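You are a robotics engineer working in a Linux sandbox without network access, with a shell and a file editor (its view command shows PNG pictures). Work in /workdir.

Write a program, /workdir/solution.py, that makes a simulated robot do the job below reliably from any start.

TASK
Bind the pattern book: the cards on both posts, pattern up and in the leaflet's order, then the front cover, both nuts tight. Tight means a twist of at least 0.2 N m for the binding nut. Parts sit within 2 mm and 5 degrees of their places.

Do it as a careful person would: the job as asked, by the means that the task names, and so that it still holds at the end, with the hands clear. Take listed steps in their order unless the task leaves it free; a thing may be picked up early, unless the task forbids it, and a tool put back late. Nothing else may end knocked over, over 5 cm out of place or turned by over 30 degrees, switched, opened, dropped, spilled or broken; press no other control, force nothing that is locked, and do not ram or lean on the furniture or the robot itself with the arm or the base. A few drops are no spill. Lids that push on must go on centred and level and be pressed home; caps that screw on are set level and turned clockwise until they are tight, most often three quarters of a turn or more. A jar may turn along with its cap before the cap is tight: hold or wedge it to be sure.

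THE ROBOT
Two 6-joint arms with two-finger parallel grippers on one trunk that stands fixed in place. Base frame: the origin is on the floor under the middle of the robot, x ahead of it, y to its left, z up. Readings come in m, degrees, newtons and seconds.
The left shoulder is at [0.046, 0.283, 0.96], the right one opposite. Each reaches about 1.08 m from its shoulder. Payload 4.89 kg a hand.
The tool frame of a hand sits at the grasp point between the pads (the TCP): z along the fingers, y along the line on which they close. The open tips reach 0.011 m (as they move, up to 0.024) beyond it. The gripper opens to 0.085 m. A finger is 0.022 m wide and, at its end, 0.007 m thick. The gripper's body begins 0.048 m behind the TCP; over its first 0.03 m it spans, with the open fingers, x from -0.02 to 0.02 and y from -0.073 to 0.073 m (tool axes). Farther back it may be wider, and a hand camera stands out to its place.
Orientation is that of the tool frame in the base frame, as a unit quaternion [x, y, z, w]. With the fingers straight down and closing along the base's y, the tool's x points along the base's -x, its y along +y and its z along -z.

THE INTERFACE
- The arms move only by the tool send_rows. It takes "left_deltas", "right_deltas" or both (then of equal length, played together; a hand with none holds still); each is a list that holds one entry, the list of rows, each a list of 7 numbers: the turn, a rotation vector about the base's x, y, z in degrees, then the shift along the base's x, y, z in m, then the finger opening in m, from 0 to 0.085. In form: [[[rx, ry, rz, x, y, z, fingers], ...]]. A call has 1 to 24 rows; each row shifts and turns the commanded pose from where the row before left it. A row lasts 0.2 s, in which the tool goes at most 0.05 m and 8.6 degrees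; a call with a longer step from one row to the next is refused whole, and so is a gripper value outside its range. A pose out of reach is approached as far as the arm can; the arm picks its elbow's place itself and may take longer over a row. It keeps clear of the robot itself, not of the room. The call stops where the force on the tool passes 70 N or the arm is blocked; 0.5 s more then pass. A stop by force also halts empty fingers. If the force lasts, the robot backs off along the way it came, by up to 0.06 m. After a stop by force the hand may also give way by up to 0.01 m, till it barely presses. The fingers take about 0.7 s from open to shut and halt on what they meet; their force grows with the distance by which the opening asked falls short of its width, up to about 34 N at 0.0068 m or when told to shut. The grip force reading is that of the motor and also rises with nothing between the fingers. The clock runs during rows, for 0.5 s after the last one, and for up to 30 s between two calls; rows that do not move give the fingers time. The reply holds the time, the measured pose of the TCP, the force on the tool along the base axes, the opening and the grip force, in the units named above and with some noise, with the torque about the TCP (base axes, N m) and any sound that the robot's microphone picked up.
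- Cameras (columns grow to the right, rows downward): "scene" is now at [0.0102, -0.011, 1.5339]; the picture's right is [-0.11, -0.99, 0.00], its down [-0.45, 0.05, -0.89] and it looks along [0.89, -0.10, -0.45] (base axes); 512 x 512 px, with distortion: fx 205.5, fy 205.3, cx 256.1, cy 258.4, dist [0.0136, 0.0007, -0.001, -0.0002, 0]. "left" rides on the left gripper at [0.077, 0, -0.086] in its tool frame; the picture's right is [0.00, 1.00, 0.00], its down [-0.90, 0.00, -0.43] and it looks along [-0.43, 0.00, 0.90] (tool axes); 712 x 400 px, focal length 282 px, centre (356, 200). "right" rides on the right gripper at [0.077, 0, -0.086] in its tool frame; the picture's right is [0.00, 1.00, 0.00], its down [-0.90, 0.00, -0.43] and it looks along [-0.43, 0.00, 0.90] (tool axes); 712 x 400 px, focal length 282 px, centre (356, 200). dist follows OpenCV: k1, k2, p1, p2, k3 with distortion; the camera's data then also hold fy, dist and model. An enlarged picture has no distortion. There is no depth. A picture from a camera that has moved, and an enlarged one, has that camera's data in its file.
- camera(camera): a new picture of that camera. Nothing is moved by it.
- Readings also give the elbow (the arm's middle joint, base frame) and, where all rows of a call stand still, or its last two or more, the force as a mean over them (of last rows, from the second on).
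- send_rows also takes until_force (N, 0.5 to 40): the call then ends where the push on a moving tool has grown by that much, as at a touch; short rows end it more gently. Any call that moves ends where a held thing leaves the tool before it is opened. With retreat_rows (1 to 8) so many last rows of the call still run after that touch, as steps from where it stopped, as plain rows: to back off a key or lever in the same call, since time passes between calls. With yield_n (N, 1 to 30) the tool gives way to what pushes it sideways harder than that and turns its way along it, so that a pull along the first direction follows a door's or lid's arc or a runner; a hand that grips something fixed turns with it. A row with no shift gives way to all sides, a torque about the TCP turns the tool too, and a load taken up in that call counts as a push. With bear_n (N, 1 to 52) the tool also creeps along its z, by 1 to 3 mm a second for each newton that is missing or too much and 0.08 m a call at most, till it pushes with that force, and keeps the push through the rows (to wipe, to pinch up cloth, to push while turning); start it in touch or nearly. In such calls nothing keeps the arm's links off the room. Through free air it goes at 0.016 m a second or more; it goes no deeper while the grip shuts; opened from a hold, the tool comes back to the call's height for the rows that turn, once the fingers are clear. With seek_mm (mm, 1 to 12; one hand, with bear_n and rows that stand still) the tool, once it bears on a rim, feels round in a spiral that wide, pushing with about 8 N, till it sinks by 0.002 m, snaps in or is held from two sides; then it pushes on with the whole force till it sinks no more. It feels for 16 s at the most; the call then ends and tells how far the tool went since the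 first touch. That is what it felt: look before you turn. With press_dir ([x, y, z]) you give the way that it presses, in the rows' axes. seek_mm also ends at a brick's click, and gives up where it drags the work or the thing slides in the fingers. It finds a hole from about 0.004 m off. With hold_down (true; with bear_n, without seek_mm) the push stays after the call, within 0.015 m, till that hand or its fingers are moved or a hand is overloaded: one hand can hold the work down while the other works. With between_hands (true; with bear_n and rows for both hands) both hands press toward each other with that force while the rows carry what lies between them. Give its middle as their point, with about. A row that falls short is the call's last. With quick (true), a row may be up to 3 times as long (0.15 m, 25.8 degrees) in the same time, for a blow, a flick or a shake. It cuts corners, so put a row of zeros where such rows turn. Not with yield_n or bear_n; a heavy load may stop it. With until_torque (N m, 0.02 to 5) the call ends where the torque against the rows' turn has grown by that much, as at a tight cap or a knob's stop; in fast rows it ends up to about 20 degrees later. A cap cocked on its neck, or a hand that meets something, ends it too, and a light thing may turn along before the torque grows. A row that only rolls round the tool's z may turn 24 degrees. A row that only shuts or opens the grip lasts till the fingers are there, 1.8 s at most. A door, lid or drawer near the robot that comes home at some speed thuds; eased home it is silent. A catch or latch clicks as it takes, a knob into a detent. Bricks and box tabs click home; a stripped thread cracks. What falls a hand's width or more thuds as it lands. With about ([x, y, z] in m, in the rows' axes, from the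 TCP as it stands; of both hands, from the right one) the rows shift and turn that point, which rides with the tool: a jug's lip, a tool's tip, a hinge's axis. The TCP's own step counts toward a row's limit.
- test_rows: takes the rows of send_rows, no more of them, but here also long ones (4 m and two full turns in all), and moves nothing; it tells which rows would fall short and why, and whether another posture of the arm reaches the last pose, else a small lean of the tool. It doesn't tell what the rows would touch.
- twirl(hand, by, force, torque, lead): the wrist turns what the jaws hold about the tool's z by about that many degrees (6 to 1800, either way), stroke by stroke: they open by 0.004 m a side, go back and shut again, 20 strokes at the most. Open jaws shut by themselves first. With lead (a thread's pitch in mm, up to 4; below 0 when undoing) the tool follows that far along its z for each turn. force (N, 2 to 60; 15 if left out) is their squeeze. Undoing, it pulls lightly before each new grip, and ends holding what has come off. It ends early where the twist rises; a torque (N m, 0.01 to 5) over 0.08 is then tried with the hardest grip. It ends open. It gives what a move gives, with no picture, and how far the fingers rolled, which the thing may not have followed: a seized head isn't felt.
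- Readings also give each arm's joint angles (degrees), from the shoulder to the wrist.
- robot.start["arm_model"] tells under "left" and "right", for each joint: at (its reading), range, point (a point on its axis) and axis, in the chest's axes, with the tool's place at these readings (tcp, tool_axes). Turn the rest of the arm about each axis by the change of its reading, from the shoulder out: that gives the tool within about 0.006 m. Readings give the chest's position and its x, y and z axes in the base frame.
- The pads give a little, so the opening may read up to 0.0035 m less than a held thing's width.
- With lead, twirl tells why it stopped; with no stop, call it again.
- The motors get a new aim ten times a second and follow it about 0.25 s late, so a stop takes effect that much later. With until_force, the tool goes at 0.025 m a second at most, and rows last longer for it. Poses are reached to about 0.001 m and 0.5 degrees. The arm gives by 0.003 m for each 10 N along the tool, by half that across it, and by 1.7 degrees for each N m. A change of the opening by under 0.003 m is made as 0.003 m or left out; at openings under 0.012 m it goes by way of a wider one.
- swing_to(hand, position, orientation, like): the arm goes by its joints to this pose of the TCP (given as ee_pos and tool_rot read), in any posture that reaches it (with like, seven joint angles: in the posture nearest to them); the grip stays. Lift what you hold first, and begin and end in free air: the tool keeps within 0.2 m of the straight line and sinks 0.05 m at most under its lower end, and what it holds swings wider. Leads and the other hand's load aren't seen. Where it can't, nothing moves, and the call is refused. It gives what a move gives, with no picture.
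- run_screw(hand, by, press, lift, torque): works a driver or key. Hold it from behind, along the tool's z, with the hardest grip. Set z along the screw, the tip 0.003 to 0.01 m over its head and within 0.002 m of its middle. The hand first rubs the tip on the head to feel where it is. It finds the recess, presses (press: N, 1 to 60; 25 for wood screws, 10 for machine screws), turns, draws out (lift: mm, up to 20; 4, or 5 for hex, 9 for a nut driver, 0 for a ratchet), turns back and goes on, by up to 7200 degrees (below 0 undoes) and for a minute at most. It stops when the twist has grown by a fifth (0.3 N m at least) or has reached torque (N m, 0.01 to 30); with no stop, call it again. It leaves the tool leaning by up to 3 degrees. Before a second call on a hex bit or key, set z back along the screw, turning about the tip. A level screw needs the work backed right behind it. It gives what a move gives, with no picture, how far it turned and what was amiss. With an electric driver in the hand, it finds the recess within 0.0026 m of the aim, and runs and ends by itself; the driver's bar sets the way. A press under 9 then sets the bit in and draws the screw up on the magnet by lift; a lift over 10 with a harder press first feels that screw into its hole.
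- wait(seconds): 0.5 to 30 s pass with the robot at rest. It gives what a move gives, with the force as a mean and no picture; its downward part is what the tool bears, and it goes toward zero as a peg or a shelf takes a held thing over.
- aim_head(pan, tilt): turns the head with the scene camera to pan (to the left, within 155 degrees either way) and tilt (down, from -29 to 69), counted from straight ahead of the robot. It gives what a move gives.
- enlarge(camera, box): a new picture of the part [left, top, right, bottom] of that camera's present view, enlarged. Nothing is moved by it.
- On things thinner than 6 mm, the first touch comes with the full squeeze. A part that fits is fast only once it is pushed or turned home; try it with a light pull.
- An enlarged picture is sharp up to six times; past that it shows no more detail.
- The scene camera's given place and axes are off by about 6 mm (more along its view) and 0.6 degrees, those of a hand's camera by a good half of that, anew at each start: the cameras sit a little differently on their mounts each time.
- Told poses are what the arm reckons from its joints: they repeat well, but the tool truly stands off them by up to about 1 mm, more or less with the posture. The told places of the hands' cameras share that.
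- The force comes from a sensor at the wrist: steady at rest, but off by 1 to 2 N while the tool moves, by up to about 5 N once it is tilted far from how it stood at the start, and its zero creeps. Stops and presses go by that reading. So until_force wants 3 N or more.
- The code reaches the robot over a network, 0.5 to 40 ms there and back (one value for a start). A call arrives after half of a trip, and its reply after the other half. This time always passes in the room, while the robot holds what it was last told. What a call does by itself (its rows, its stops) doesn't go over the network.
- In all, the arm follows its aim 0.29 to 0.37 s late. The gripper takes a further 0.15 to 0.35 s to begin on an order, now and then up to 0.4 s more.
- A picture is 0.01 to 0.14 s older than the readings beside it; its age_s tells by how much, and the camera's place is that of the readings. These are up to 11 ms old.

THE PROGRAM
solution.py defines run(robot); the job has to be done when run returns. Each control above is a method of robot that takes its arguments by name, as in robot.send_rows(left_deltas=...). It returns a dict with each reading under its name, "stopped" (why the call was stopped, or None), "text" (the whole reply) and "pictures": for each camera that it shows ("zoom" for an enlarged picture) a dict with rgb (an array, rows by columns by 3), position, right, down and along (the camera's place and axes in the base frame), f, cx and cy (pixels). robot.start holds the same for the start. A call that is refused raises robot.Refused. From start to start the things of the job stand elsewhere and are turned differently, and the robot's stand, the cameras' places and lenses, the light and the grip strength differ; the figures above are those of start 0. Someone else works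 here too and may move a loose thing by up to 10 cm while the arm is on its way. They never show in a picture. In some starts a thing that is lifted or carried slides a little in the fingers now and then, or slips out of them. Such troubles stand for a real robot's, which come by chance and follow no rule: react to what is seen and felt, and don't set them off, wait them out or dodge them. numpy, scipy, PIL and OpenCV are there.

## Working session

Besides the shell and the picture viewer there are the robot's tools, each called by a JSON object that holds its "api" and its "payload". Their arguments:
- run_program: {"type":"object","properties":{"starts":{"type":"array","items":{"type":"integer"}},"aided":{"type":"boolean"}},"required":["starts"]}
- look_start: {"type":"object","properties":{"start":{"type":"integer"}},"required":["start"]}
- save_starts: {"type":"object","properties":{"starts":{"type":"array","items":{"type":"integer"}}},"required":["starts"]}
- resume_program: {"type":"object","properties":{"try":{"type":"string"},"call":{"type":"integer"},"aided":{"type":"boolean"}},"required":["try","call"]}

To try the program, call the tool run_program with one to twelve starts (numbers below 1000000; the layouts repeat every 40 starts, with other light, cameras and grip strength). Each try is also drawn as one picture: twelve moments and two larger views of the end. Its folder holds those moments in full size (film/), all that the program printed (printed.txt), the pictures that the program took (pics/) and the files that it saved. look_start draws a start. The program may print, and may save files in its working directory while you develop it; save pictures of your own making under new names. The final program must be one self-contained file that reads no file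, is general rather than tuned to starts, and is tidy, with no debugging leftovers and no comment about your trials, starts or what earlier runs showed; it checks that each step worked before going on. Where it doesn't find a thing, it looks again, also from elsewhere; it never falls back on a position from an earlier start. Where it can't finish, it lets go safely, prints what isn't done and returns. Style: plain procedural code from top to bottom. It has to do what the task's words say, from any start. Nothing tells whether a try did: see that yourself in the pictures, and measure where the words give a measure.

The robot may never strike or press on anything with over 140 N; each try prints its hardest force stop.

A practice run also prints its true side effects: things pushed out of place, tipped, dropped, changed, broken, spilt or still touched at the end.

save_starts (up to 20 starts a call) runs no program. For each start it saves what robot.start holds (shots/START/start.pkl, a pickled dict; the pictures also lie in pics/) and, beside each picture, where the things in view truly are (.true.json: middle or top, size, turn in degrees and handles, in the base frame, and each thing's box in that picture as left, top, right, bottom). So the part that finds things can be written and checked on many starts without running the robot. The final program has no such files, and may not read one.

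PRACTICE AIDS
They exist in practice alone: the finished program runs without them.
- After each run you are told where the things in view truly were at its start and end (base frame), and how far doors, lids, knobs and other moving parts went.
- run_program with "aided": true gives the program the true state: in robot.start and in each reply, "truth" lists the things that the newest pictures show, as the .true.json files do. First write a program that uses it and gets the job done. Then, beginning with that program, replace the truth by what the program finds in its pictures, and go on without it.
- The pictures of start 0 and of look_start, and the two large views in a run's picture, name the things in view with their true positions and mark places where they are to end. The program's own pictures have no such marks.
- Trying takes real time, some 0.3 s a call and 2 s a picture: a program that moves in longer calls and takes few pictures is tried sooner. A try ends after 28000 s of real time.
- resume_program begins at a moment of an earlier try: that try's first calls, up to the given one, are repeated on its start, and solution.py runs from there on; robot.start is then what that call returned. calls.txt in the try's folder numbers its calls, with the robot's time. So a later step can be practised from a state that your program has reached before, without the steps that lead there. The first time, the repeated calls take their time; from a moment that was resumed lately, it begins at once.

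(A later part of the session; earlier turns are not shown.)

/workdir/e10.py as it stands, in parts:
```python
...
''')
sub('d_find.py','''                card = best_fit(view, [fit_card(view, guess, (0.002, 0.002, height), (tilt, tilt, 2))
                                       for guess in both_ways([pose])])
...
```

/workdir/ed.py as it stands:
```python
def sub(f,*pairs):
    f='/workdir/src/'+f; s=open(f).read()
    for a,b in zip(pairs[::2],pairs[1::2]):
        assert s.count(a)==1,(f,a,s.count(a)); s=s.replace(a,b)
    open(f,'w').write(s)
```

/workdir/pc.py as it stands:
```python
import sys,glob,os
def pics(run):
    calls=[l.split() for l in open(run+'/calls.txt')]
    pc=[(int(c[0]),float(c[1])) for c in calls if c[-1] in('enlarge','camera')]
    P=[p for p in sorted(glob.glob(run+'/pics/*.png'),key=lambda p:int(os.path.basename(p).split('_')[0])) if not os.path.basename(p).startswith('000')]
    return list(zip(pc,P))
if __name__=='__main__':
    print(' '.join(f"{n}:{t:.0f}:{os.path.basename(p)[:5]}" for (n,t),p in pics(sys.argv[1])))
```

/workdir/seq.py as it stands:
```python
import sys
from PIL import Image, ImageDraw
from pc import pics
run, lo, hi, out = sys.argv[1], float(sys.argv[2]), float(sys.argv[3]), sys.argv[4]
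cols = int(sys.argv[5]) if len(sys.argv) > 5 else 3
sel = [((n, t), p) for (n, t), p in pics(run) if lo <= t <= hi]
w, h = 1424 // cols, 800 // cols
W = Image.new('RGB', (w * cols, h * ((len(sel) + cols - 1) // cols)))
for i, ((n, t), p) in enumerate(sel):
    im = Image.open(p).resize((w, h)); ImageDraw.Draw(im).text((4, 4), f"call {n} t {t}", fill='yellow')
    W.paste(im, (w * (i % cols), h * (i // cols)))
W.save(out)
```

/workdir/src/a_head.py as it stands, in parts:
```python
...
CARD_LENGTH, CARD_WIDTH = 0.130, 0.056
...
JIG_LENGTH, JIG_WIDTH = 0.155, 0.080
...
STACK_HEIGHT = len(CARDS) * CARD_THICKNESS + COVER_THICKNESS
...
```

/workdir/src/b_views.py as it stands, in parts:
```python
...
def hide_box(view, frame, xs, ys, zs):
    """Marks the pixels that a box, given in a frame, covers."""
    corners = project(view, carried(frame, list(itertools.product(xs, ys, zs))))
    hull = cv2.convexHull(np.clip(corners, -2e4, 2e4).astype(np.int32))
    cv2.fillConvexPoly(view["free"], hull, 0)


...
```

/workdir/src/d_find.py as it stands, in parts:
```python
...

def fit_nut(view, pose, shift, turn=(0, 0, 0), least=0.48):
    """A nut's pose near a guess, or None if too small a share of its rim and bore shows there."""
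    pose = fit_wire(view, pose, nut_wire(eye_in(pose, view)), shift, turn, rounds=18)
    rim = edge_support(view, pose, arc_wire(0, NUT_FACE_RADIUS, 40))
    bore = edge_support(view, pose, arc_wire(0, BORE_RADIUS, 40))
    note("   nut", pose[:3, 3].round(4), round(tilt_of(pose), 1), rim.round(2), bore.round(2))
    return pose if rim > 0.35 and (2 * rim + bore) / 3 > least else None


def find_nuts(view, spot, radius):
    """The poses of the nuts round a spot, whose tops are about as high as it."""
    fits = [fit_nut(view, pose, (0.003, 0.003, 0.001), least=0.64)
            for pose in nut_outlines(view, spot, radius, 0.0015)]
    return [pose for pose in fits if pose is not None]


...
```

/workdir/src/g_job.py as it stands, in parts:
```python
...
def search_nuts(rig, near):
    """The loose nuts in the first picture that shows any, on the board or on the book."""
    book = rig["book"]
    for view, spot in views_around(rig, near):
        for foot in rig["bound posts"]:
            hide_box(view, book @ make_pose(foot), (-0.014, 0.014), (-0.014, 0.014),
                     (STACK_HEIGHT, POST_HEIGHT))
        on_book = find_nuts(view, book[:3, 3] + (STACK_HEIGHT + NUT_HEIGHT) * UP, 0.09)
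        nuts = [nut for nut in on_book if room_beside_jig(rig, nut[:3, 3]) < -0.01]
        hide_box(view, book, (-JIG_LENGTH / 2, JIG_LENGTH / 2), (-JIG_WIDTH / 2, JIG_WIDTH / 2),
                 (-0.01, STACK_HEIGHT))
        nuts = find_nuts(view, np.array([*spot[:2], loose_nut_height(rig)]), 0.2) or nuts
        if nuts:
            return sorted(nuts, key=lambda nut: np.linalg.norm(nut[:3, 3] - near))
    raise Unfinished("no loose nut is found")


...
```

View /workdir/pics/coverdrops.png

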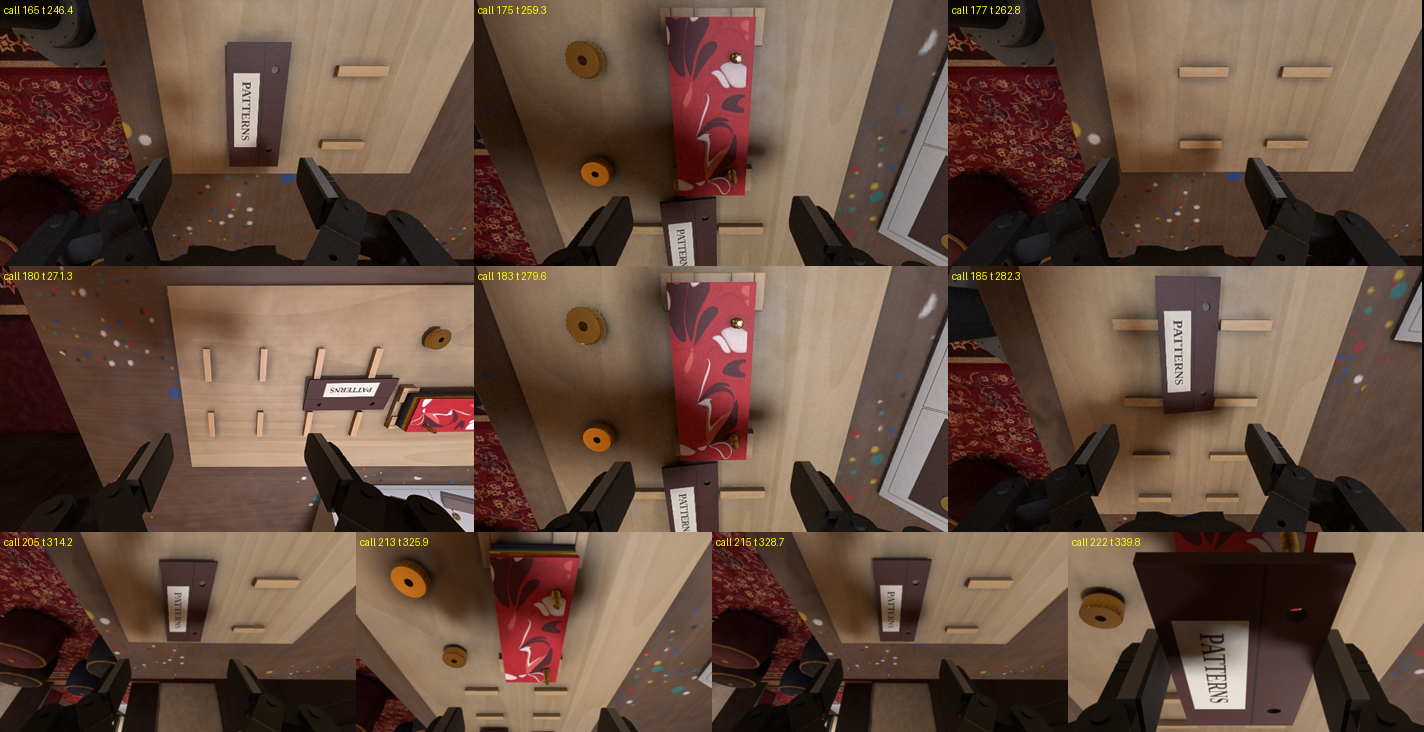

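{"api": "run_program", "payload": {"starts": [238,239,240,242,244,246], "aided": true}}

```text
start 238: the program ran to its end; ended at 835 s after 515 calls; force stops 0; side effects: none; picture: runs/033_start238/film.png
truly, at the start (base frame, m): black pattern card middle [0.831, -0.085, 0.762], turned -90.0 degrees; purple pattern card middle [0.931, 0.405, 0.762], turned -90.0 degrees; blue pattern card middle [0.931, -0.245, 0.762], turned -90.0 degrees; green pattern card middle [0.831, 0.245, 0.762], turned -90.0 degrees; yellow pattern card middle [0.931, -0.085, 0.762], turned -90.0 degrees; orange pattern card middle [0.831, 0.405, 0.762], turned -90.0 degrees; red pattern card middle [0.931, 0.245, 0.762], turned -90.0 degrees; front cover middle [0.831, -0.245, 0.763], turned -90.0 degrees; binding nut middle [0.806, 0.12, 0.76], turned -90.0 degrees; binding nut middle [0.795, 0.058, 0.76], turned -88.0 degrees; kit board middle [0.881, 0.08, 0.752], turned -90.0 degrees
truly, at the end (base frame, m): black pattern card middle [0.901, 0.08, 0.766], turned -91.0 degrees; purple pattern card middle [0.901, 0.08, 0.769], turned -91.0 degrees; blue pattern card middle [0.901, 0.08, 0.772], turned -91.0 degrees; green pattern card middle [0.901, 0.081, 0.775], turned -91.0 degrees; yellow pattern card middle [0.901, 0.08, 0.778], turned -91.0 degrees; orange pattern card middle [0.9, 0.081, 0.781], turned -90.0 degrees; red pattern card middle [0.901, 0.081, 0.784], turned -91.0 degrees; front cover middle [0.901, 0.081, 0.788], turned -90.0 degrees; binding nut middle [0.917, 0.038, 0.797], turned -123.0 degrees; binding nut middle [0.917, 0.122, 0.797], turned -114.0 degrees
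black: the left arm was stopped: injected drop
The book is bound: black, purple, blue, green, yellow, orange, red, front cover, both nuts tight.
time 834.7

start 239: the program ran to its end; ended at 928 s after 576 calls; force stops 0; side effects: none; picture: runs/033_start239/film.png
truly, at the start (base frame, m): black pattern card middle [0.831, -0.085, 0.762], turned -90.0 degrees; purple pattern card middle [0.931, 0.405, 0.762], turned -90.0 degrees; blue pattern card middle [0.931, -0.245, 0.762], turned -90.0 degrees; green pattern card middle [0.831, 0.245, 0.762], turned -90.0 degrees; yellow pattern card middle [0.931, -0.085, 0.762], turned -90.0 degrees; orange pattern card middle [0.831, 0.405, 0.762], turned -90.0 degrees; red pattern card middle [0.931, 0.245, 0.762], turned -90.0 degrees; front cover middle [0.831, -0.245, 0.763], turned -90.0 degrees; binding nut middle [0.806, 0.12, 0.76], turned -90.0 degrees; binding nut middle [0.806, 0.04, 0.76], turned -90.0 degrees; back cover middle [0.901, 0.08, 0.783], turned -90.0 degrees; kit board middle [0.881, 0.08, 0.752], turned -90.0 degrees
truly, at the end (base frame, m): black pattern card middle [0.901, 0.081, 0.766], turned -90.0 degrees; purple pattern card middle [0.901, 0.081, 0.769], turned -90.0 degrees; blue pattern card middle [0.9, 0.081, 0.772], turned -90.0 degrees; green pattern card middle [0.9, 0.081, 0.775], turned -90.0 degrees; yellow pattern card middle [0.901, 0.081, 0.778], turned -90.0 degrees; orange pattern card middle [0.9, 0.081, 0.781], turned -90.0 degrees; red pattern card middle [0.9, 0.081, 0.784], turned -90.0 degrees; front cover middle [0.9, 0.081, 0.788], turned -90.0 degrees; binding nut middle [0.916, 0.039, 0.797], turned -174.0 degrees; binding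 nut middle [0.917, 0.123, 0.797], turned -116.0 degrees
purple: the left arm was stopped: injected drop
purple: the left arm was stopped: injected drop
nut: the left arm was stopped: injected drop
nut: the nut isn't where it was seen
nut: the nut isn't where it was seen
The book is bound: black, purple, blue, green, yellow, orange, red, front cover, both nuts tight.
time 928.1

start 240: the program ran to its end; ended at 345 s after 167 calls; force stops 0; side effects: none; picture: runs/033_start240/film.png
truly, at the start (base frame, m): black pattern card middle [0.831, -0.185, 0.762], turned -90.0 degrees; purple pattern card middle [0.931, 0.305, 0.762], turned -90.0 degrees; blue pattern card middle [0.931, -0.345, 0.762], turned -90.0 degrees; green pattern card middle [0.831, 0.145, 0.762], turned -90.0 degrees; yellow pattern card middle [0.931, -0.185, 0.762], turned -90.0 degrees; orange pattern card middle [0.831, 0.305, 0.762], turned -90.0 degrees; red pattern card middle [0.931, 0.145, 0.762], turned -90.0 degrees; front cover middle [0.831, -0.345, 0.763], turned -90.0 degrees; binding nut middle [0.806, 0.02, 0.76], turned -90.0 degrees; binding nut middle [0.806, -0.06, 0.76], turned -90.0 degrees
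truly, at the end (base frame, m): black pattern card middle [0.891, -0.032, 0.788], turned -89.0 degrees; purple pattern card middle [0.923, 0.304, 0.762], turned -90.0 degrees; blue pattern card middle [0.924, -0.345, 0.762], turned -90.0 degrees; green pattern card middle [0.823, 0.144, 0.762], turned -90.0 degrees; yellow pattern card middle [0.923, -0.185, 0.762], turned -90.0 degrees; orange pattern card middle [0.823, 0.304, 0.762], turned -90.0 degrees; red pattern card middle [0.923, 0.144, 0.762], turned -90.0 degrees; front cover middle [0.823, -0.346, 0.763], turned -90.0 degrees; binding nut middle [0.798, 0.019, 0.76], turned -90.0 degrees; binding nut middle [0.798, -0.06, 0.76], turned -90.0 degrees
black: the right arm was stopped: injected drop
black: the fingers didn't close on the thing
black: the fingers didn't close on the thing
black: the fingers didn't close on the thing
black: the fingers didn't close on the thing
black: the fingers didn't close on the thing
Giving up: the black doesn't get onto the posts. Not done: black, red, orange, yellow, green, blue, purple, front cover, first nut, second nut.
time 345.0

start 242: the program ran to its end; ended at 848 s after 517 calls; force stops 0; side effects: none; picture: runs/033_start242/film.png
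truly, at the start (base frame, m): black pattern card middle [0.731, 0.015, 0.762], turned -90.0 degrees; purple pattern card middle [0.831, 0.505, 0.762], turned -90.0 degrees; blue pattern card middle [0.831, -0.145, 0.762], turned -90.0 degrees; green pattern card middle [0.731, 0.345, 0.762], turned -90.0 degrees; yellow pattern card middle [0.831, 0.015, 0.762], turned -90.0 degrees; orange pattern card middle [0.731, 0.505, 0.762], turned -90.0 degrees; red pattern card middle [0.831, 0.345, 0.762], turned -90.0 degrees; front cover middle [0.731, -0.145, 0.763], turned -90.0 degrees; binding nut middle [0.715, 0.221, 0.76], turned -105.0 degrees; binding nut middle [0.706, 0.14, 0.76], turned -90.0 degrees; back cover middle [0.801, 0.18, 0.783], turned -90.0 degrees; kit board middle [0.781, 0.18, 0.752], turned -90.0 degrees
truly, at the end (base frame, m): black pattern card middle [0.801, 0.181, 0.766], turned -91.0 degrees; purple pattern card middle [0.801, 0.181, 0.769], turned -91.0 degrees; blue pattern card middle [0.801, 0.181, 0.772], turned -91.0 degrees; green pattern card middle [0.8, 0.181, 0.775], turned -91.0 degrees; yellow pattern card middle [0.8, 0.18, 0.778], turned -91.0 degrees; orange pattern card middle [0.801, 0.18, 0.781], turned -91.0 degrees; red pattern card middle [0.801, 0.18, 0.784], turned -91.0 degrees; front cover middle [0.8, 0.18, 0.788], turned -90.0 degrees; binding nut middle [0.816, 0.138, 0.797], turned -136.0 degrees; binding nut middle [0.817, 0.222, 0.797], turned -129.0 degrees
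green: the left arm was stopped: injected drop
red: the left arm was stopped: injected drop
nut: the left arm was stopped: stopped in row 4 (left hand): the held thing left the tool; the commanded pose is now the measured one
nut: the left arm was stopped: injected drop
The book is bound: black, purple, blue, green, yellow, orange, red, front cover, both nuts tight.
time 848.1

start 244: the program ran to its end; ended at 835 s after 551 calls; force stops 0; side effects: none; picture: runs/033_start244/film.png
truly, at the start (base frame, m): black pattern card middle [0.731, -0.035, 0.762], turned -90.0 degrees; purple pattern card middle [0.831, 0.455, 0.762], turned -90.0 degrees; blue pattern card middle [0.831, -0.195, 0.762], turned -90.0 degrees; green pattern card middle [0.731, 0.295, 0.762], turned -90.0 degrees; yellow pattern card middle [0.831, -0.035, 0.762], turned -90.0 degrees; orange pattern card middle [0.731, 0.455, 0.762], turned -90.0 degrees; red pattern card middle [0.831, 0.295, 0.762], turned -90.0 degrees; front cover middle [0.731, -0.195, 0.763], turned -90.0 degrees; binding nut middle [0.706, 0.17, 0.76], turned -90.0 degrees; binding nut middle [0.716, 0.097, 0.76], turned -73.0 degrees; back cover middle [0.801, 0.13, 0.783], turned -90.0 degrees; kit board middle [0.781, 0.13, 0.752], turned -90.0 degrees
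truly, at the end (base frame, m): black pattern card middle [0.8, 0.129, 0.766], turned -91.0 degrees; purple pattern card middle [0.801, 0.13, 0.769], turned -91.0 degrees; blue pattern card middle [0.801, 0.129, 0.772], turned -91.0 degrees; green pattern card middle [0.801, 0.13, 0.775], turned -91.0 degrees; yellow pattern card middle [0.801, 0.129, 0.778], turned -91.0 degrees; orange pattern card middle [0.801, 0.13, 0.781], turned -91.0 degrees; red pattern card middle [0.8, 0.13, 0.784], turned -91.0 degrees; front cover middle [0.8, 0.13, 0.788], turned -90.0 degrees; binding nut middle [0.816, 0.087, 0.797], turned -174.0 degrees; binding nut middle [0.817, 0.171, 0.797], turned -99.0 degrees
black: the left arm was stopped: injected drop
blue: the right arm was stopped: injected drop
red: the thing slipped out of the fingers
nut: the left arm was stopped: injected drop
nut: the left arm was stopped: injected drop
The book is bound: black, purple, blue, green, yellow, orange, red, front cover, both nuts tight.
time 835.4

start 246: the program ran to its end; ended at 771 s after 454 calls; force stops 0; side effects: none; picture: runs/033_start246/film.png
truly, at the start (base frame, m): black pattern card middle [0.731, -0.135, 0.762], turned -90.0 degrees; purple pattern card middle [0.831, 0.355, 0.762], turned -90.0 degrees; blue pattern card middle [0.831, -0.295, 0.762], turned -90.0 degrees; green pattern card middle [0.731, 0.195, 0.762], turned -90.0 degrees; yellow pattern card middle [0.831, -0.135, 0.762], turned -90.0 degrees; orange pattern card middle [0.731, 0.355, 0.762], turned -90.0 degrees; red pattern card middle [0.831, 0.195, 0.762], turned -90.0 degrees; front cover middle [0.731, -0.295, 0.763], turned -90.0 degrees; binding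 nut middle [0.698, 0.047, 0.76], turned 17.0 degrees; binding nut middle [0.703, -0.03, 0.76], turned -105.0 degrees; back cover middle [0.801, 0.03, 0.783], turned -90.0 degrees; kit board middle [0.781, 0.03, 0.752], turned -90.0 degrees
truly, at the end (base frame, m): black pattern card middle [0.801, 0.03, 0.766], turned -90.0 degrees; purple pattern card middle [0.801, 0.03, 0.769], turned -90.0 degrees; blue pattern card middle [0.801, 0.03, 0.772], turned -90.0 degrees; green pattern card middle [0.8, 0.031, 0.775], turned -90.0 degrees; yellow pattern card middle [0.801, 0.03, 0.778], turned -90.0 degrees; orange pattern card middle [0.8, 0.03, 0.781], turned -90.0 degrees; red pattern card middle [0.801, 0.03, 0.784], turned -90.0 degrees; front cover middle [0.8, 0.03, 0.788], turned -90.0 degrees; binding nut middle [0.816, -0.012, 0.797], turned -13.0 degrees; binding nut middle [0.817, 0.072, 0.797], turned -128.0 degrees
green: the left arm was stopped: injected drop
The book is bound: black, purple, blue, green, yellow, orange, red, front cover, both nuts tight.
time 771.0
```

```bash
cd /workdir; awk '$2>75' runs/033_start240/log.txt | grep -v '   card\|   name\|like\|match' | sed 's/@.*//' | cut -c1-200 | head -60; python3 pc.py runs/033_start240
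```

```text
  48   78.3 TRUE found black  err [-1.4 -1.  -0.9] yaw 0.7 tilt 45.4/46 
  48   78.3 plan black right rails (0.035, 1) [0.02  0.    0.011] 0 
  50   84.0 TRUE black black  err [-0.6 -1.  -1.7] yaw 0.5 tilt 44.3/46 height 0.7634 
  55   91.7 gripped 0.0521 0.0 [4.7, 0.1, 0.5] 
  55   91.7 PRINT black: the fingers didn't close on the thing 
  57   94.5 plan black right rails (0, 1) [0.    0.    0.011] 0 
  59   96.7 TRUE black black  err [-2.5 -1.1  0.1] yaw -0.0 tilt 36.5/46 height 0.7634 
  63  104.0 gripped 0.0524 1.3 [3.0, 0.1, 1.8] 
  63  104.0 PRINT black: the fingers didn't close on the thing 
  65  106.6 plan black right rails (-0.035, 1) [0.01  0.    0.011] 0 
  67  108.5 TRUE black black  err [-1.9 -1.6 -0.9] yaw 0.4 tilt 36.3/44 height 0.7634 
  71  116.1 gripped 0.0524 0.9 [1.1, -0.4, 5.0] 
  71  116.1 PRINT black: the fingers didn't close on the thing 
  73  119.2 plan black right rails (0.035, 0) [0.    0.    0.011] 0 
  75  121.1 TRUE black black  err [-1.  -1.2  0.2] yaw 0.6 tilt 39.5/43 height 0.7634 
  79  130.2 STOP stopped in row 1 (right hand): the held thing left the tool; the commanded pose is now the measured one 
  79  130.2 gripped 0.0391 3.8 [6.0, 0.9, 1.4] 
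  79  130.2 PRINT black: the fingers didn't close on the thing 
  81  133.4 plan black right rails (0, 0) [ 0.002 -0.     0.012] 5 
  83  134.8 TRUE black black  err [-2.9 -2.  -2.2] yaw 0.7 tilt 41.0/51 height 0.7634 
  87  144.6 STOP stopped in row 1 (right hand): the held thing left the tool; the commanded pose is now the measured one 
  87  144.6 gripped 0.04 0.0 [0.9, -0.4, 2.3] 
  87  144.6 PRINT black: the fingers didn't close on the thing 
  89  147.2 plan black right rails (-0.035, 0) [ 0.005 -0.     0.013] 15 
  91  148.6 TRUE black black  err [-1.4 -0.6 -1.9] yaw 0.1 tilt 48.0/49 height 0.7634 
  96  162.9 gripped 0.0409 11.6 [17.8, 0.7, 6.3] 
 103  174.9 plan black right seat (0, 0) [ 0.003 -0.     0.013] 10 
 105  176.6    book [ 0.8999 -0.0189  0.7641] -88.46 0.36 0.37 
 107  182.4    label 1.68 
 107  182.4    label 0.97 
 107  182.4 TRUE found black  err [ 11.7   6.4 -23.9] yaw 0.1 tilt 3.8/52 
 107  182.4 plan black right rails (0.035, 1) [0.    0.    0.011] 0 
 111  193.8    label 1.67 
 111  193.8    label 0.96 
 111  193.8 TRUE found black  err [ 11.6   6.6 -24.4] yaw 0.3 tilt 2.8/52 
 111  193.8 plan black right rails (0.035, 1) [0.    0.    0.011] 0 
 115  205.6 TRUE found black  err [  8.2   5.9 -16.8] yaw 1.0 tilt 6.2/52 
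 115  205.6 plan black right rails (0.035, 1) [0.    0.    0.011] 0 
 119  216.6 TRUE found black  err [  8.3   5.8 -16.8] yaw 0.7 tilt 6.6/52 
 119  216.6 plan black right rails (0.035, 1) [0.    0.    0.011] 0 
 123  227.5 TRUE found black  err [  8.5   6.  -17. ] yaw 0.3 tilt 4.7/52 
 123  227.5 plan black right rails (0.035, 1) [0.    0.    0.011] 0 
 127  238.1 TRUE found black  err [  8.5   6.3 -16.9] yaw 0.5 tilt 4.7/52 
 127  238.1 plan black right rails (0.035, 1) [0.    0.    0.011] 0 
 131  249.1 TRUE found black  err [  7.5   5.5 -14.8] yaw 0.4 tilt 4.2/52 
 131  249.1 plan black right rails (0.035, 1) [0.    0.    0.011] 0 
 135  260.3 TRUE found black  err [  7.8   5.4 -16.1] yaw 0.7 tilt 7.8/52 
 135  260.3 plan black right rails (0.035, 1) [0.    0.    0.011] 0 
 139  270.8 TRUE found black  err [  8.    5.5 -15.7] yaw 1.0 tilt 5.5/52 
 139  270.8 plan black right rails (0.035, 1) [0.    0.    0.011] 0 
 141  276.4 TRUE black black  err [  2.6   9.8 -18.2] yaw 0.9 tilt 41.5/52 height 0.7634 
 141  276.4 plan black right rails (-0.035, 1) [0.02  0.    0.011] 0 
 145  285.0 TRUE found black  err [  7.6   4.5 -15.7] yaw 0.7 tilt 6.6/52 
 145  285.0 plan black right rails (0.035, 1) [0.    0.    0.011] 0 
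 149  295.6 TRUE found black  err [  6.8   4.7 -13.3] yaw 1.2 tilt 4.9/52 
 149  295.6 plan black right rails (0.035, 1) [0.    0.    0.011] 0 
 153  306.5 TRUE found black  err [  8.    5.6 -16. ] yaw 0.7 tilt 3.8/52 
 153  306.5 plan black right rails (0.035, 1) [0.    0.    0.011] 0 
 157  317.1 TRUE found black  err [  6.5   4.7 -12.8] yaw 1.0 tilt 4.9/52 
 157  317.1 plan black right rails (0.035, 1) [0.    0.    0.011] 0 
4:5:005_z 7:10:009_l 9:14:011_l 11:16:014_l 13:17:016_l 15:20:018_l 18:31:022_r 20:35:025_r 22:36:027_r 24:38:029_r 26:41:032_r 28:51:035_r 30:55:037_z 32:57:040_z 34:59:042_r 43:70:053_r 46:73:056_z 48:78:059_r 50:84:062_r 59:97:073_r 67:109:083_r 75:121:093_r 83:135:102_r 91:149:112_r 105:177:129_z 107:182:131_r 109:189:134_r 111:194:136_r 113:200:139_r 115:206:141_r 117:211:144_r 119:217:146_r 121:222:148_r 123:228:151_r 125:233:153_r 127:238:155_r 129:244:158_r 131:249:160_r 133:255:162_r 135:260:165_r 137:266:167_r 139:271:169_r 141:276:172_r 143:280:174_r 145:285:176_r 147:290:178_r 149:296:181_r 151:301:183_r 153:306:185_r 155:312:188_r 157:317:190_r 159:323:192_r 161:328:194_r 163:334:197_r 165:339:199_r
```

```bash
cd /workdir && python3 seq.py runs/033_start240 70 183 pics/lean240.png 4; grep -h INJECTED runs/033_*/log.txt | sed 's/@.*//' | cut -c1-220
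```

```text
  43   73.5 INJECTED at [ 0.831 -0.083  0.837] [('black ', [0.83, -0.085, 0.762], -89.0, 0)] 
  63  103.1 INJECTED at [0.916 0.242 0.838] [('purple', [0.921, 0.294, 0.765], -90.0, 0), ('red pa', [0.931, 0.245, 0.762], -90.0, 0)] 
  78  124.9 INJECTED at [0.909 0.166 0.837] [('purple', [0.911, 0.192, 0.768], -90.0, 2)] 
 381  615.3 INJECTED at [0.885 0.06  0.843] [('bindin', [0.856, 0.082, 0.76], -117.0, 0), ('bindin', [0.917, 0.121, 0.797], -117.0, 0)] 
  43   70.3 INJECTED at [ 0.9   -0.026  0.837] [('black ', [0.896, -0.033, 0.786], -90.0, 46)] 
 101  165.3 INJECTED at [0.73  0.345 0.835] [('green ', [0.73, 0.345, 0.762], -90.0, 0)] 
 169  254.9 INJECTED at [0.8   0.18  0.836] [('orange', [0.801, 0.18, 0.781], -90.0, 0), ('red pa', [0.8, 0.183, 0.798], -90.0, 29)] 
 248  361.3 INJECTED at [0.759 0.174 0.841] [('bindin', [0.715, 0.221, 0.76], -105.0, 0), ('bindin', [0.709, 0.132, 0.76], -104.0, 0)] 
  43   69.8 INJECTED at [ 0.73  -0.035  0.835] [('black ', [0.73, -0.035, 0.762], -90.0, 0)] 
  99  146.3 INJECTED at [0.804 0.088 0.836] [('purple', [0.801, 0.13, 0.769], -90.0, 0), ('blue p', [0.798, 0.048, 0.771], -94.0, 5)] 
 214  304.9 INJECTED at [0.8   0.13  0.817] [('orange', [0.801, 0.131, 0.781], -90.0, 0), ('red pa', [0.8, 0.131, 0.784], -90.0, 0)] 
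 393  584.4 INJECTED at [0.788 0.108 0.84 ] [('bindin', [0.748, 0.136, 0.76], -107.0, 0), ('bindin', [0.817, 0.171, 0.797], -98.0, 0)] 
 414  611.0 INJECTED at [0.799 0.1   0.84 ] [('bindin', [0.773, 0.119, 0.797], -112.0, 0), ('bindin', [0.817, 0.171, 0.797], -98.0, 0)] 
 103  164.3 INJECTED at [0.731 0.195 0.836] [('green ', [0.732, 0.195, 0.762], -90.0, 0)] 
```

View /workdir/pics/lean240.png

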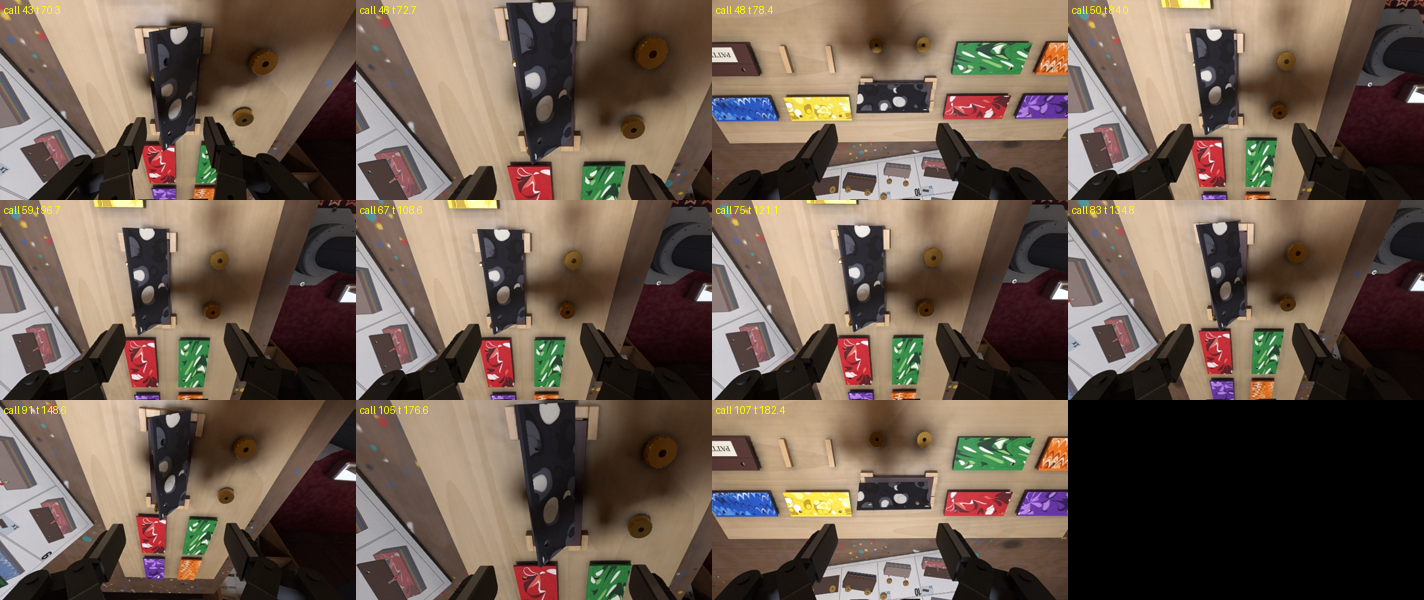

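```bash
cd /workdir && cat exp.py | head -30; echo ----; cat e13.py | head -40; grep " mount \| height\|   book" runs/033_start240/log.txt | head -8 | cut -c1-120; sed -n 41,48p runs/033_start240/calls.txt
```

```text
def run(robot):
    init(robot)
    c=np.array(truth('black')[0]['centre'])+[0.05,0.165,0]
    move('left',[0.5,0.45,1.0],step=0.045); move('right',[0.5,-0.45,1.0],step=0.045)
    call('aim_head',pan=0,tilt=40)
    p=robot.start['pictures']['scene']; w=p['f']*0.85
    call('enlarge',camera='scene',box=[p['cx']-w,p['cy']-w,p['cx']+w,p['cy']+w])
    for h,s in (('left',1),('right',-1)):
        for yaw,lean,out,dist,dy in ((-90,0,0,0.17,0.17),(0,0,0,0.28,0.27),(0,0,s*25,0.22,0.12),(0,-15,0,0.2,0.2),(90,-25,0,0.24,0.22))[::-1]:
            R=tool(-s*yaw,lean,out); aim=c+[0,s*dy,0]
            look=R@np.array([-0.26,0,0.966])
            p=aim-dist*look-R@np.array([0.077,0,-0.086])
            while elbow(h,p,R)<0.012: p[0]-=0.005
            r=move(h,p,R,step=0.045)
            call('camera',camera=h)
        move(h,pose(h)[0]+[-0.05,0,0.1],tool(0),step=0.045)
        move(h,[0.5,s*0.45,1.0],tool(0),step=0.045)
----
from ed import sub
sub('a_head.py','''FULL_TWIST, LEAST_TWIST, BEARING = 0.30, 0.23, 0.0015
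''','''FULL_TWIST, LEAST_TWIST = 0.30, 0.23
# A nut is turned with the hand aimed a little below it and toward the book's middle:
# pushed the other way, the light book would tip out of its jig.
AIM_DOWN, AIM_INWARD = 0.002, 0.0011
''','NUT_DEPTH = 0.004, 0.022, 0.009, 0.012','NUT_DEPTH = 0.004, 0.022, 0.009, 0.011')
sub('g_job.py','''    """Rows that turn a gripped nut clockwise, bearing on it so that the book stays down."""
    path = [raised(nut, -PITCH * turn / 360 - BEARING * (turn > 0)) @ nut_grip(heading - turn, lean)
            for turn in np.arange(0, by + 1, step)]
''','''    """Rows that turn a gripped nut clockwise, bearing on it and following its thread."""
    path = [raised(nut, -PITCH * turn / 360 - AIM_DOWN * (turn > 0))
            @ nut_grip(heading - turn, lean) for turn in np.arange(0, by + 1, step)]
''','''            nut = run_down(rig, nut, seat, heading, lean, half)
''','''            nut = shifted(nut, rig["book"][:3, :3] @ -np.sign(foot) * AIM_INWARD)
            nut = run_down(rig, nut, seat, heading, lean, half)
''')
  15   20.4 mount [-2.08  3.76  3.28  0.25 -0.23 -0.09  0.26] 890 1073 0.53 @fit_camera_mount/survey/run/run
  15   20.4 height 0.7635 @survey/run/run
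  26   41.3 mount [ 1.61  0.69  0.28 -0.05  0.52  0.21 -0.09] 772 927 0.48 @fit_camera_mount/survey/run/run
  26   41.3 height 0.7634 @survey/run/run
  30   55.0    book [ 0.9006 -0.0217  0.7646] -89.63 0.92 0.93 @fit_book/locate_book/search_book/run/run
  32   56.7    book [ 0.9003 -0.022   0.7651] -90.02 0.89 0.89 @fit_book/locate_book/bind_card/run/run
  34   58.7 TRUE black black  err [-0.8 -0.8 -0.2] yaw 0.2 tilt 1.0/0 height 0.7634 @take_card/bind_card/run/run
  46   72.7    book [ 0.9003 -0.0224  0.7653] -89.63 0.3 0.7 @fit_book/locate_book/bind_card/run/run
41 69.1 s send_rows
42 70.3 s send_rows
43 70.3 s camera
44 71.6 s send_rows
45 72.7 s send_rows
46 72.7 s enlarge
47 78.3 s send_rows
48 78.4 s camera
```

```bash
cd /workdir && grep -A40 "INJECTED at \[0.8   0.18" runs/033_start242/log.txt | grep -v '   name\|match' | sed 's/@.*//' | cut -c1-150 | grep -v "   card\|like" | head -24; grep -A60 "INJECTED at \[0.885" runs/033_start239/log.txt | grep "take_nut\|PRINT" | sed 's/@.*//' | cut -c1-150 | head -40
```

```text
 169  254.9 INJECTED at [0.8   0.18  0.836] [('orange', [0.801, 0.18, 0.781], -90.0, 0), ('red pa', [0.8, 0.183, 0.798], -90.0, 29)] 
 169  254.9 PRINT red: the left arm was stopped: injected drop 
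 170  256.5 plan red left seat (0, 0) [0.    0.    0.011] 0 
 172  258.4 TRUE red orange err [-1.6 -2.9  7.8] yaw -0.5 tilt 22.0/0 seated [-0.7 -3.2  6.1] 
 175  263.7 plan red left seat (0, 0) [0.    0.    0.011] 0 
 177  265.6 TRUE red orange err [-2.3 -3.   7.7] yaw -0.5 tilt 21.2/0 seated [-1.5 -3.3  5.9] 
 180  270.8 plan red left seat (0, 0) [0.    0.    0.011] 0 
 182  272.7 TRUE red orange err [-2.6  3.2  5.7] yaw -0.2 tilt 17.2/0 seated [-1.7  2.9  4. ] 
 185  278.0 plan red left seat (0, 0) [0.    0.    0.011] 0 
 187  279.9 TRUE red red pa err [-2.   0.4 -1.8] yaw -0.2 tilt 26.7/28 seated [-2.1  2.1 12.5] 
 190  285.4 plan red left seat (0, 0) [0.    0.    0.011] 0 
 192  286.6 TRUE red red pa err [-1.8  0.4 -1.6] yaw -0.2 tilt 26.5/28 seated [-1.9  2.1 12.6] 
 195  292.1 plan red left seat (0, 0) [0.    0.    0.011] 0 
 381  615.3 PRINT nut: the left arm was stopped: injected drop 
 387  620.9    nut [0.8499 0.1182 0.8032] 0.0 0.56 0.74 
 387  620.9    nut [0.8425 0.0759 0.7998] 0.0 1.0 1.0 
 387  620.9    nut [0.8526 0.0284 0.8038] 0.0 0.64 0.37 
 387  620.9    nut [0.9042 0.0499 0.8042] 0.0 0.55 0.02 
 387  620.9    nut [0.7203 0.008  0.7689] 0.0 0.26 0.08 
 387  620.9    nut [0.7351 0.2381 0.7691] 0.0 0.15 0.23 
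 389  624.9    nut [0.8506 0.0854 0.8002] 0.0 1.0 1.0 
 389  624.9    nut [0.8592 0.1302 0.8032] 0.0 0.33 0.75 
 389  624.9    nut [0.6178 0.0066 0.7689] 0.0 0.29 0.35 
 389  624.9    nut [0.7476 0.1386 0.7688] 0.0 0.27 0.07 
 391  628.7    nut [0.8601 0.132  0.8038] 0.0 0.35 0.67 
 391  628.7    nut [0.8482 0.081  0.8001] 0.0 1.0 1.0 
 391  628.7    nut [0.9078 0.048  0.8039] 0.0 0.49 0.1 
 391  628.7    nut [0.7576 0.0902 0.7691] 0.0 0.12 0.15 
 391  628.7    nut [ 1.0612 -0.0303  0.769 ] 0.0 0.54 0.35 
 391  628.7    nut [1.0433 0.0068 0.7693] 0.0 0.06 1.0 
 391  628.7    nut [0.9072 0.2781 0.7689] 0.0 0.37 0.6 
 393  631.1    nut [0.8324 0.0807 0.8003] 0.0 0.95 1.0 
 393  631.1    nut [0.8471 0.1242 0.8031] 0.0 0.66 0.48 
 393  631.1    nut [0.8521 0.0531 0.8049] 0.0 0.5 0.52 
 393  631.1    nut [0.847  0.0336 0.8029] 0.0 0.63 0.47 
 393  631.1    nut [0.9001 0.0515 0.8034] 0.0 0.52 0.02 
 393  631.1    nut [0.6628 0.0217 0.7691] 0.0 0.58 0.37 
 393  631.1    nut [0.6853 0.2496 0.7683] 0.0 0.27 1.0 
 393  631.1    nut [ 0.6578 -0.0922  0.7681] 0.0 0.42 1.0 
 393  631.1    nut [ 0.6626 -0.0264  0.7705] 0.0 0.62 0.55 
 393  631.1    nut [ 0.6579 -0.0556  0.7669] 0.0 0.42 1.0 
 393  631.1    nut [0.7151 0.2723 0.7684] 0.0 0.33 0.9 
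 393  631.1    nut [0.6866 0.278  0.7691] 0.0 0.29 0.06 
 393  631.1    nut [ 0.6623 -0.1172  0.7702] 0.0 0.61 0.46 
 393  631.1    nut [0.6341 0.037  0.7691] 0.0 0.31 0.5 
 393  631.1    nut [0.8423 0.0814 0.769 ] 0.0 0.88 0.44 
 393  631.1    nut [0.7382 0.2249 0.7692] 0.0 0.23 0.05 
 395  634.4    nut [0.8445 0.0816 0.7732] 0.0 0.28 0.22 
 395  634.4 PRINT nut: the nut isn't where it was seen 
 401  639.8    nut [0.8426 0.076  0.8   ] 0.0 1.0 1.0 
 401  639.8    nut [0.8535 0.1256 0.8043] 0.0 0.58 0.64 
 401  639.8    nut [0.8548 0.0284 0.8032] 0.0 0.65 0.38 
 401  639.8    nut [0.9053 0.0499 0.8038] 0.0 0.54 0.03 
```

```bash
cd /workdir && python3 - <<'E'
from ed import sub
sub('d_find.py', "least=0.48", "least=0.5", "rim > 0.35 and (2 * rim + bore) / 3 > least", "(3 * rim + bore) / 4 > least", "least=0.64", "least=0.7")
sub('g_job.py', '''        hide_box(view, book, (-JIG_LENGTH / 2, JIG_LENGTH / 2), (-JIG_WIDTH / 2, JIG_WIDTH / 2),
                 (-0.01, STACK_HEIGHT))
''', '''        hide_box(view, book, (-CARD_LENGTH / 2, CARD_LENGTH / 2), (-CARD_WIDTH / 2, CARD_WIDTH / 2),
                 (0, STACK_HEIGHT))
''')
E
awk '$1>=195 && $1<240' runs/033_start242/log.txt | grep -v '   name\|match\|   card\|like\|   nut' | sed 's/@.*//' | cut -c1-150 | head -16; python3 seq.py runs/033_start242 254 305 pics/lean242.png 4
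```

```text
 195  292.1 plan red left seat (0, 0) [0.    0.    0.011] 0 
 197  293.5 TRUE red orange err [-1.8  2.5  6.3] yaw 0.2 tilt 16.2/0 seated [-1.   2.2  4.5] 
 200  298.8 plan red left seat (0, 0) [0.    0.    0.011] 0 
 202  300.0 TRUE red orange err [-0.2  0.   1.1] yaw -0.1 tilt 0.3/0 seated [ 0.7 -0.3 -0.6] 
 202  300.0 plan front cover left seat (0, 0) [0.    0.    0.011] 0 
 204  301.6    book [0.8006 0.18   0.7629] -90.09 0.82 0.98 
 206  304.4 TRUE front cover front  err [-1.1  0.4 -1.7] yaw 0.0 tilt 0.4/0 height 0.7641 
 210  311.4 gripped 0.0561 17.5 [0.5, -0.4, 1.5] 
 213  315.7 TRUE held front  err [-0.6  0.5 -1.9] yaw -0.4 tilt 0.5/0 slid [ 0.3  0.7 -0.1] [-0.  -0.3 -0.3] 
 215  318.6 TRUE aligned front  [0.801, 0.18, 0.81] -90.0 0 back [([0.801, 0.18, 0.783], -90.0)] 
 216  320.5 lowered False 0.0154 [0.3, -0.6, 0.1] 
 218  323.2 plan front cover left seat (0, 0) [0.    0.    0.011] 0 
 220  325.1 TRUE front cover front  err [-1.8 -0.1 -0.8] yaw 0.2 tilt 1.1/0 seated [-0.3 -0.1  0.3] 
 220  325.1 plan nut left 0 -15 96 
 223  328.4    book [0.8004 0.1799 0.7632] -89.82 0.78 0.99 
 227  333.6 TRUE binding bindin err [-0.9  0.  -0.9] yaw 90.0 tilt 0.0/0 
```

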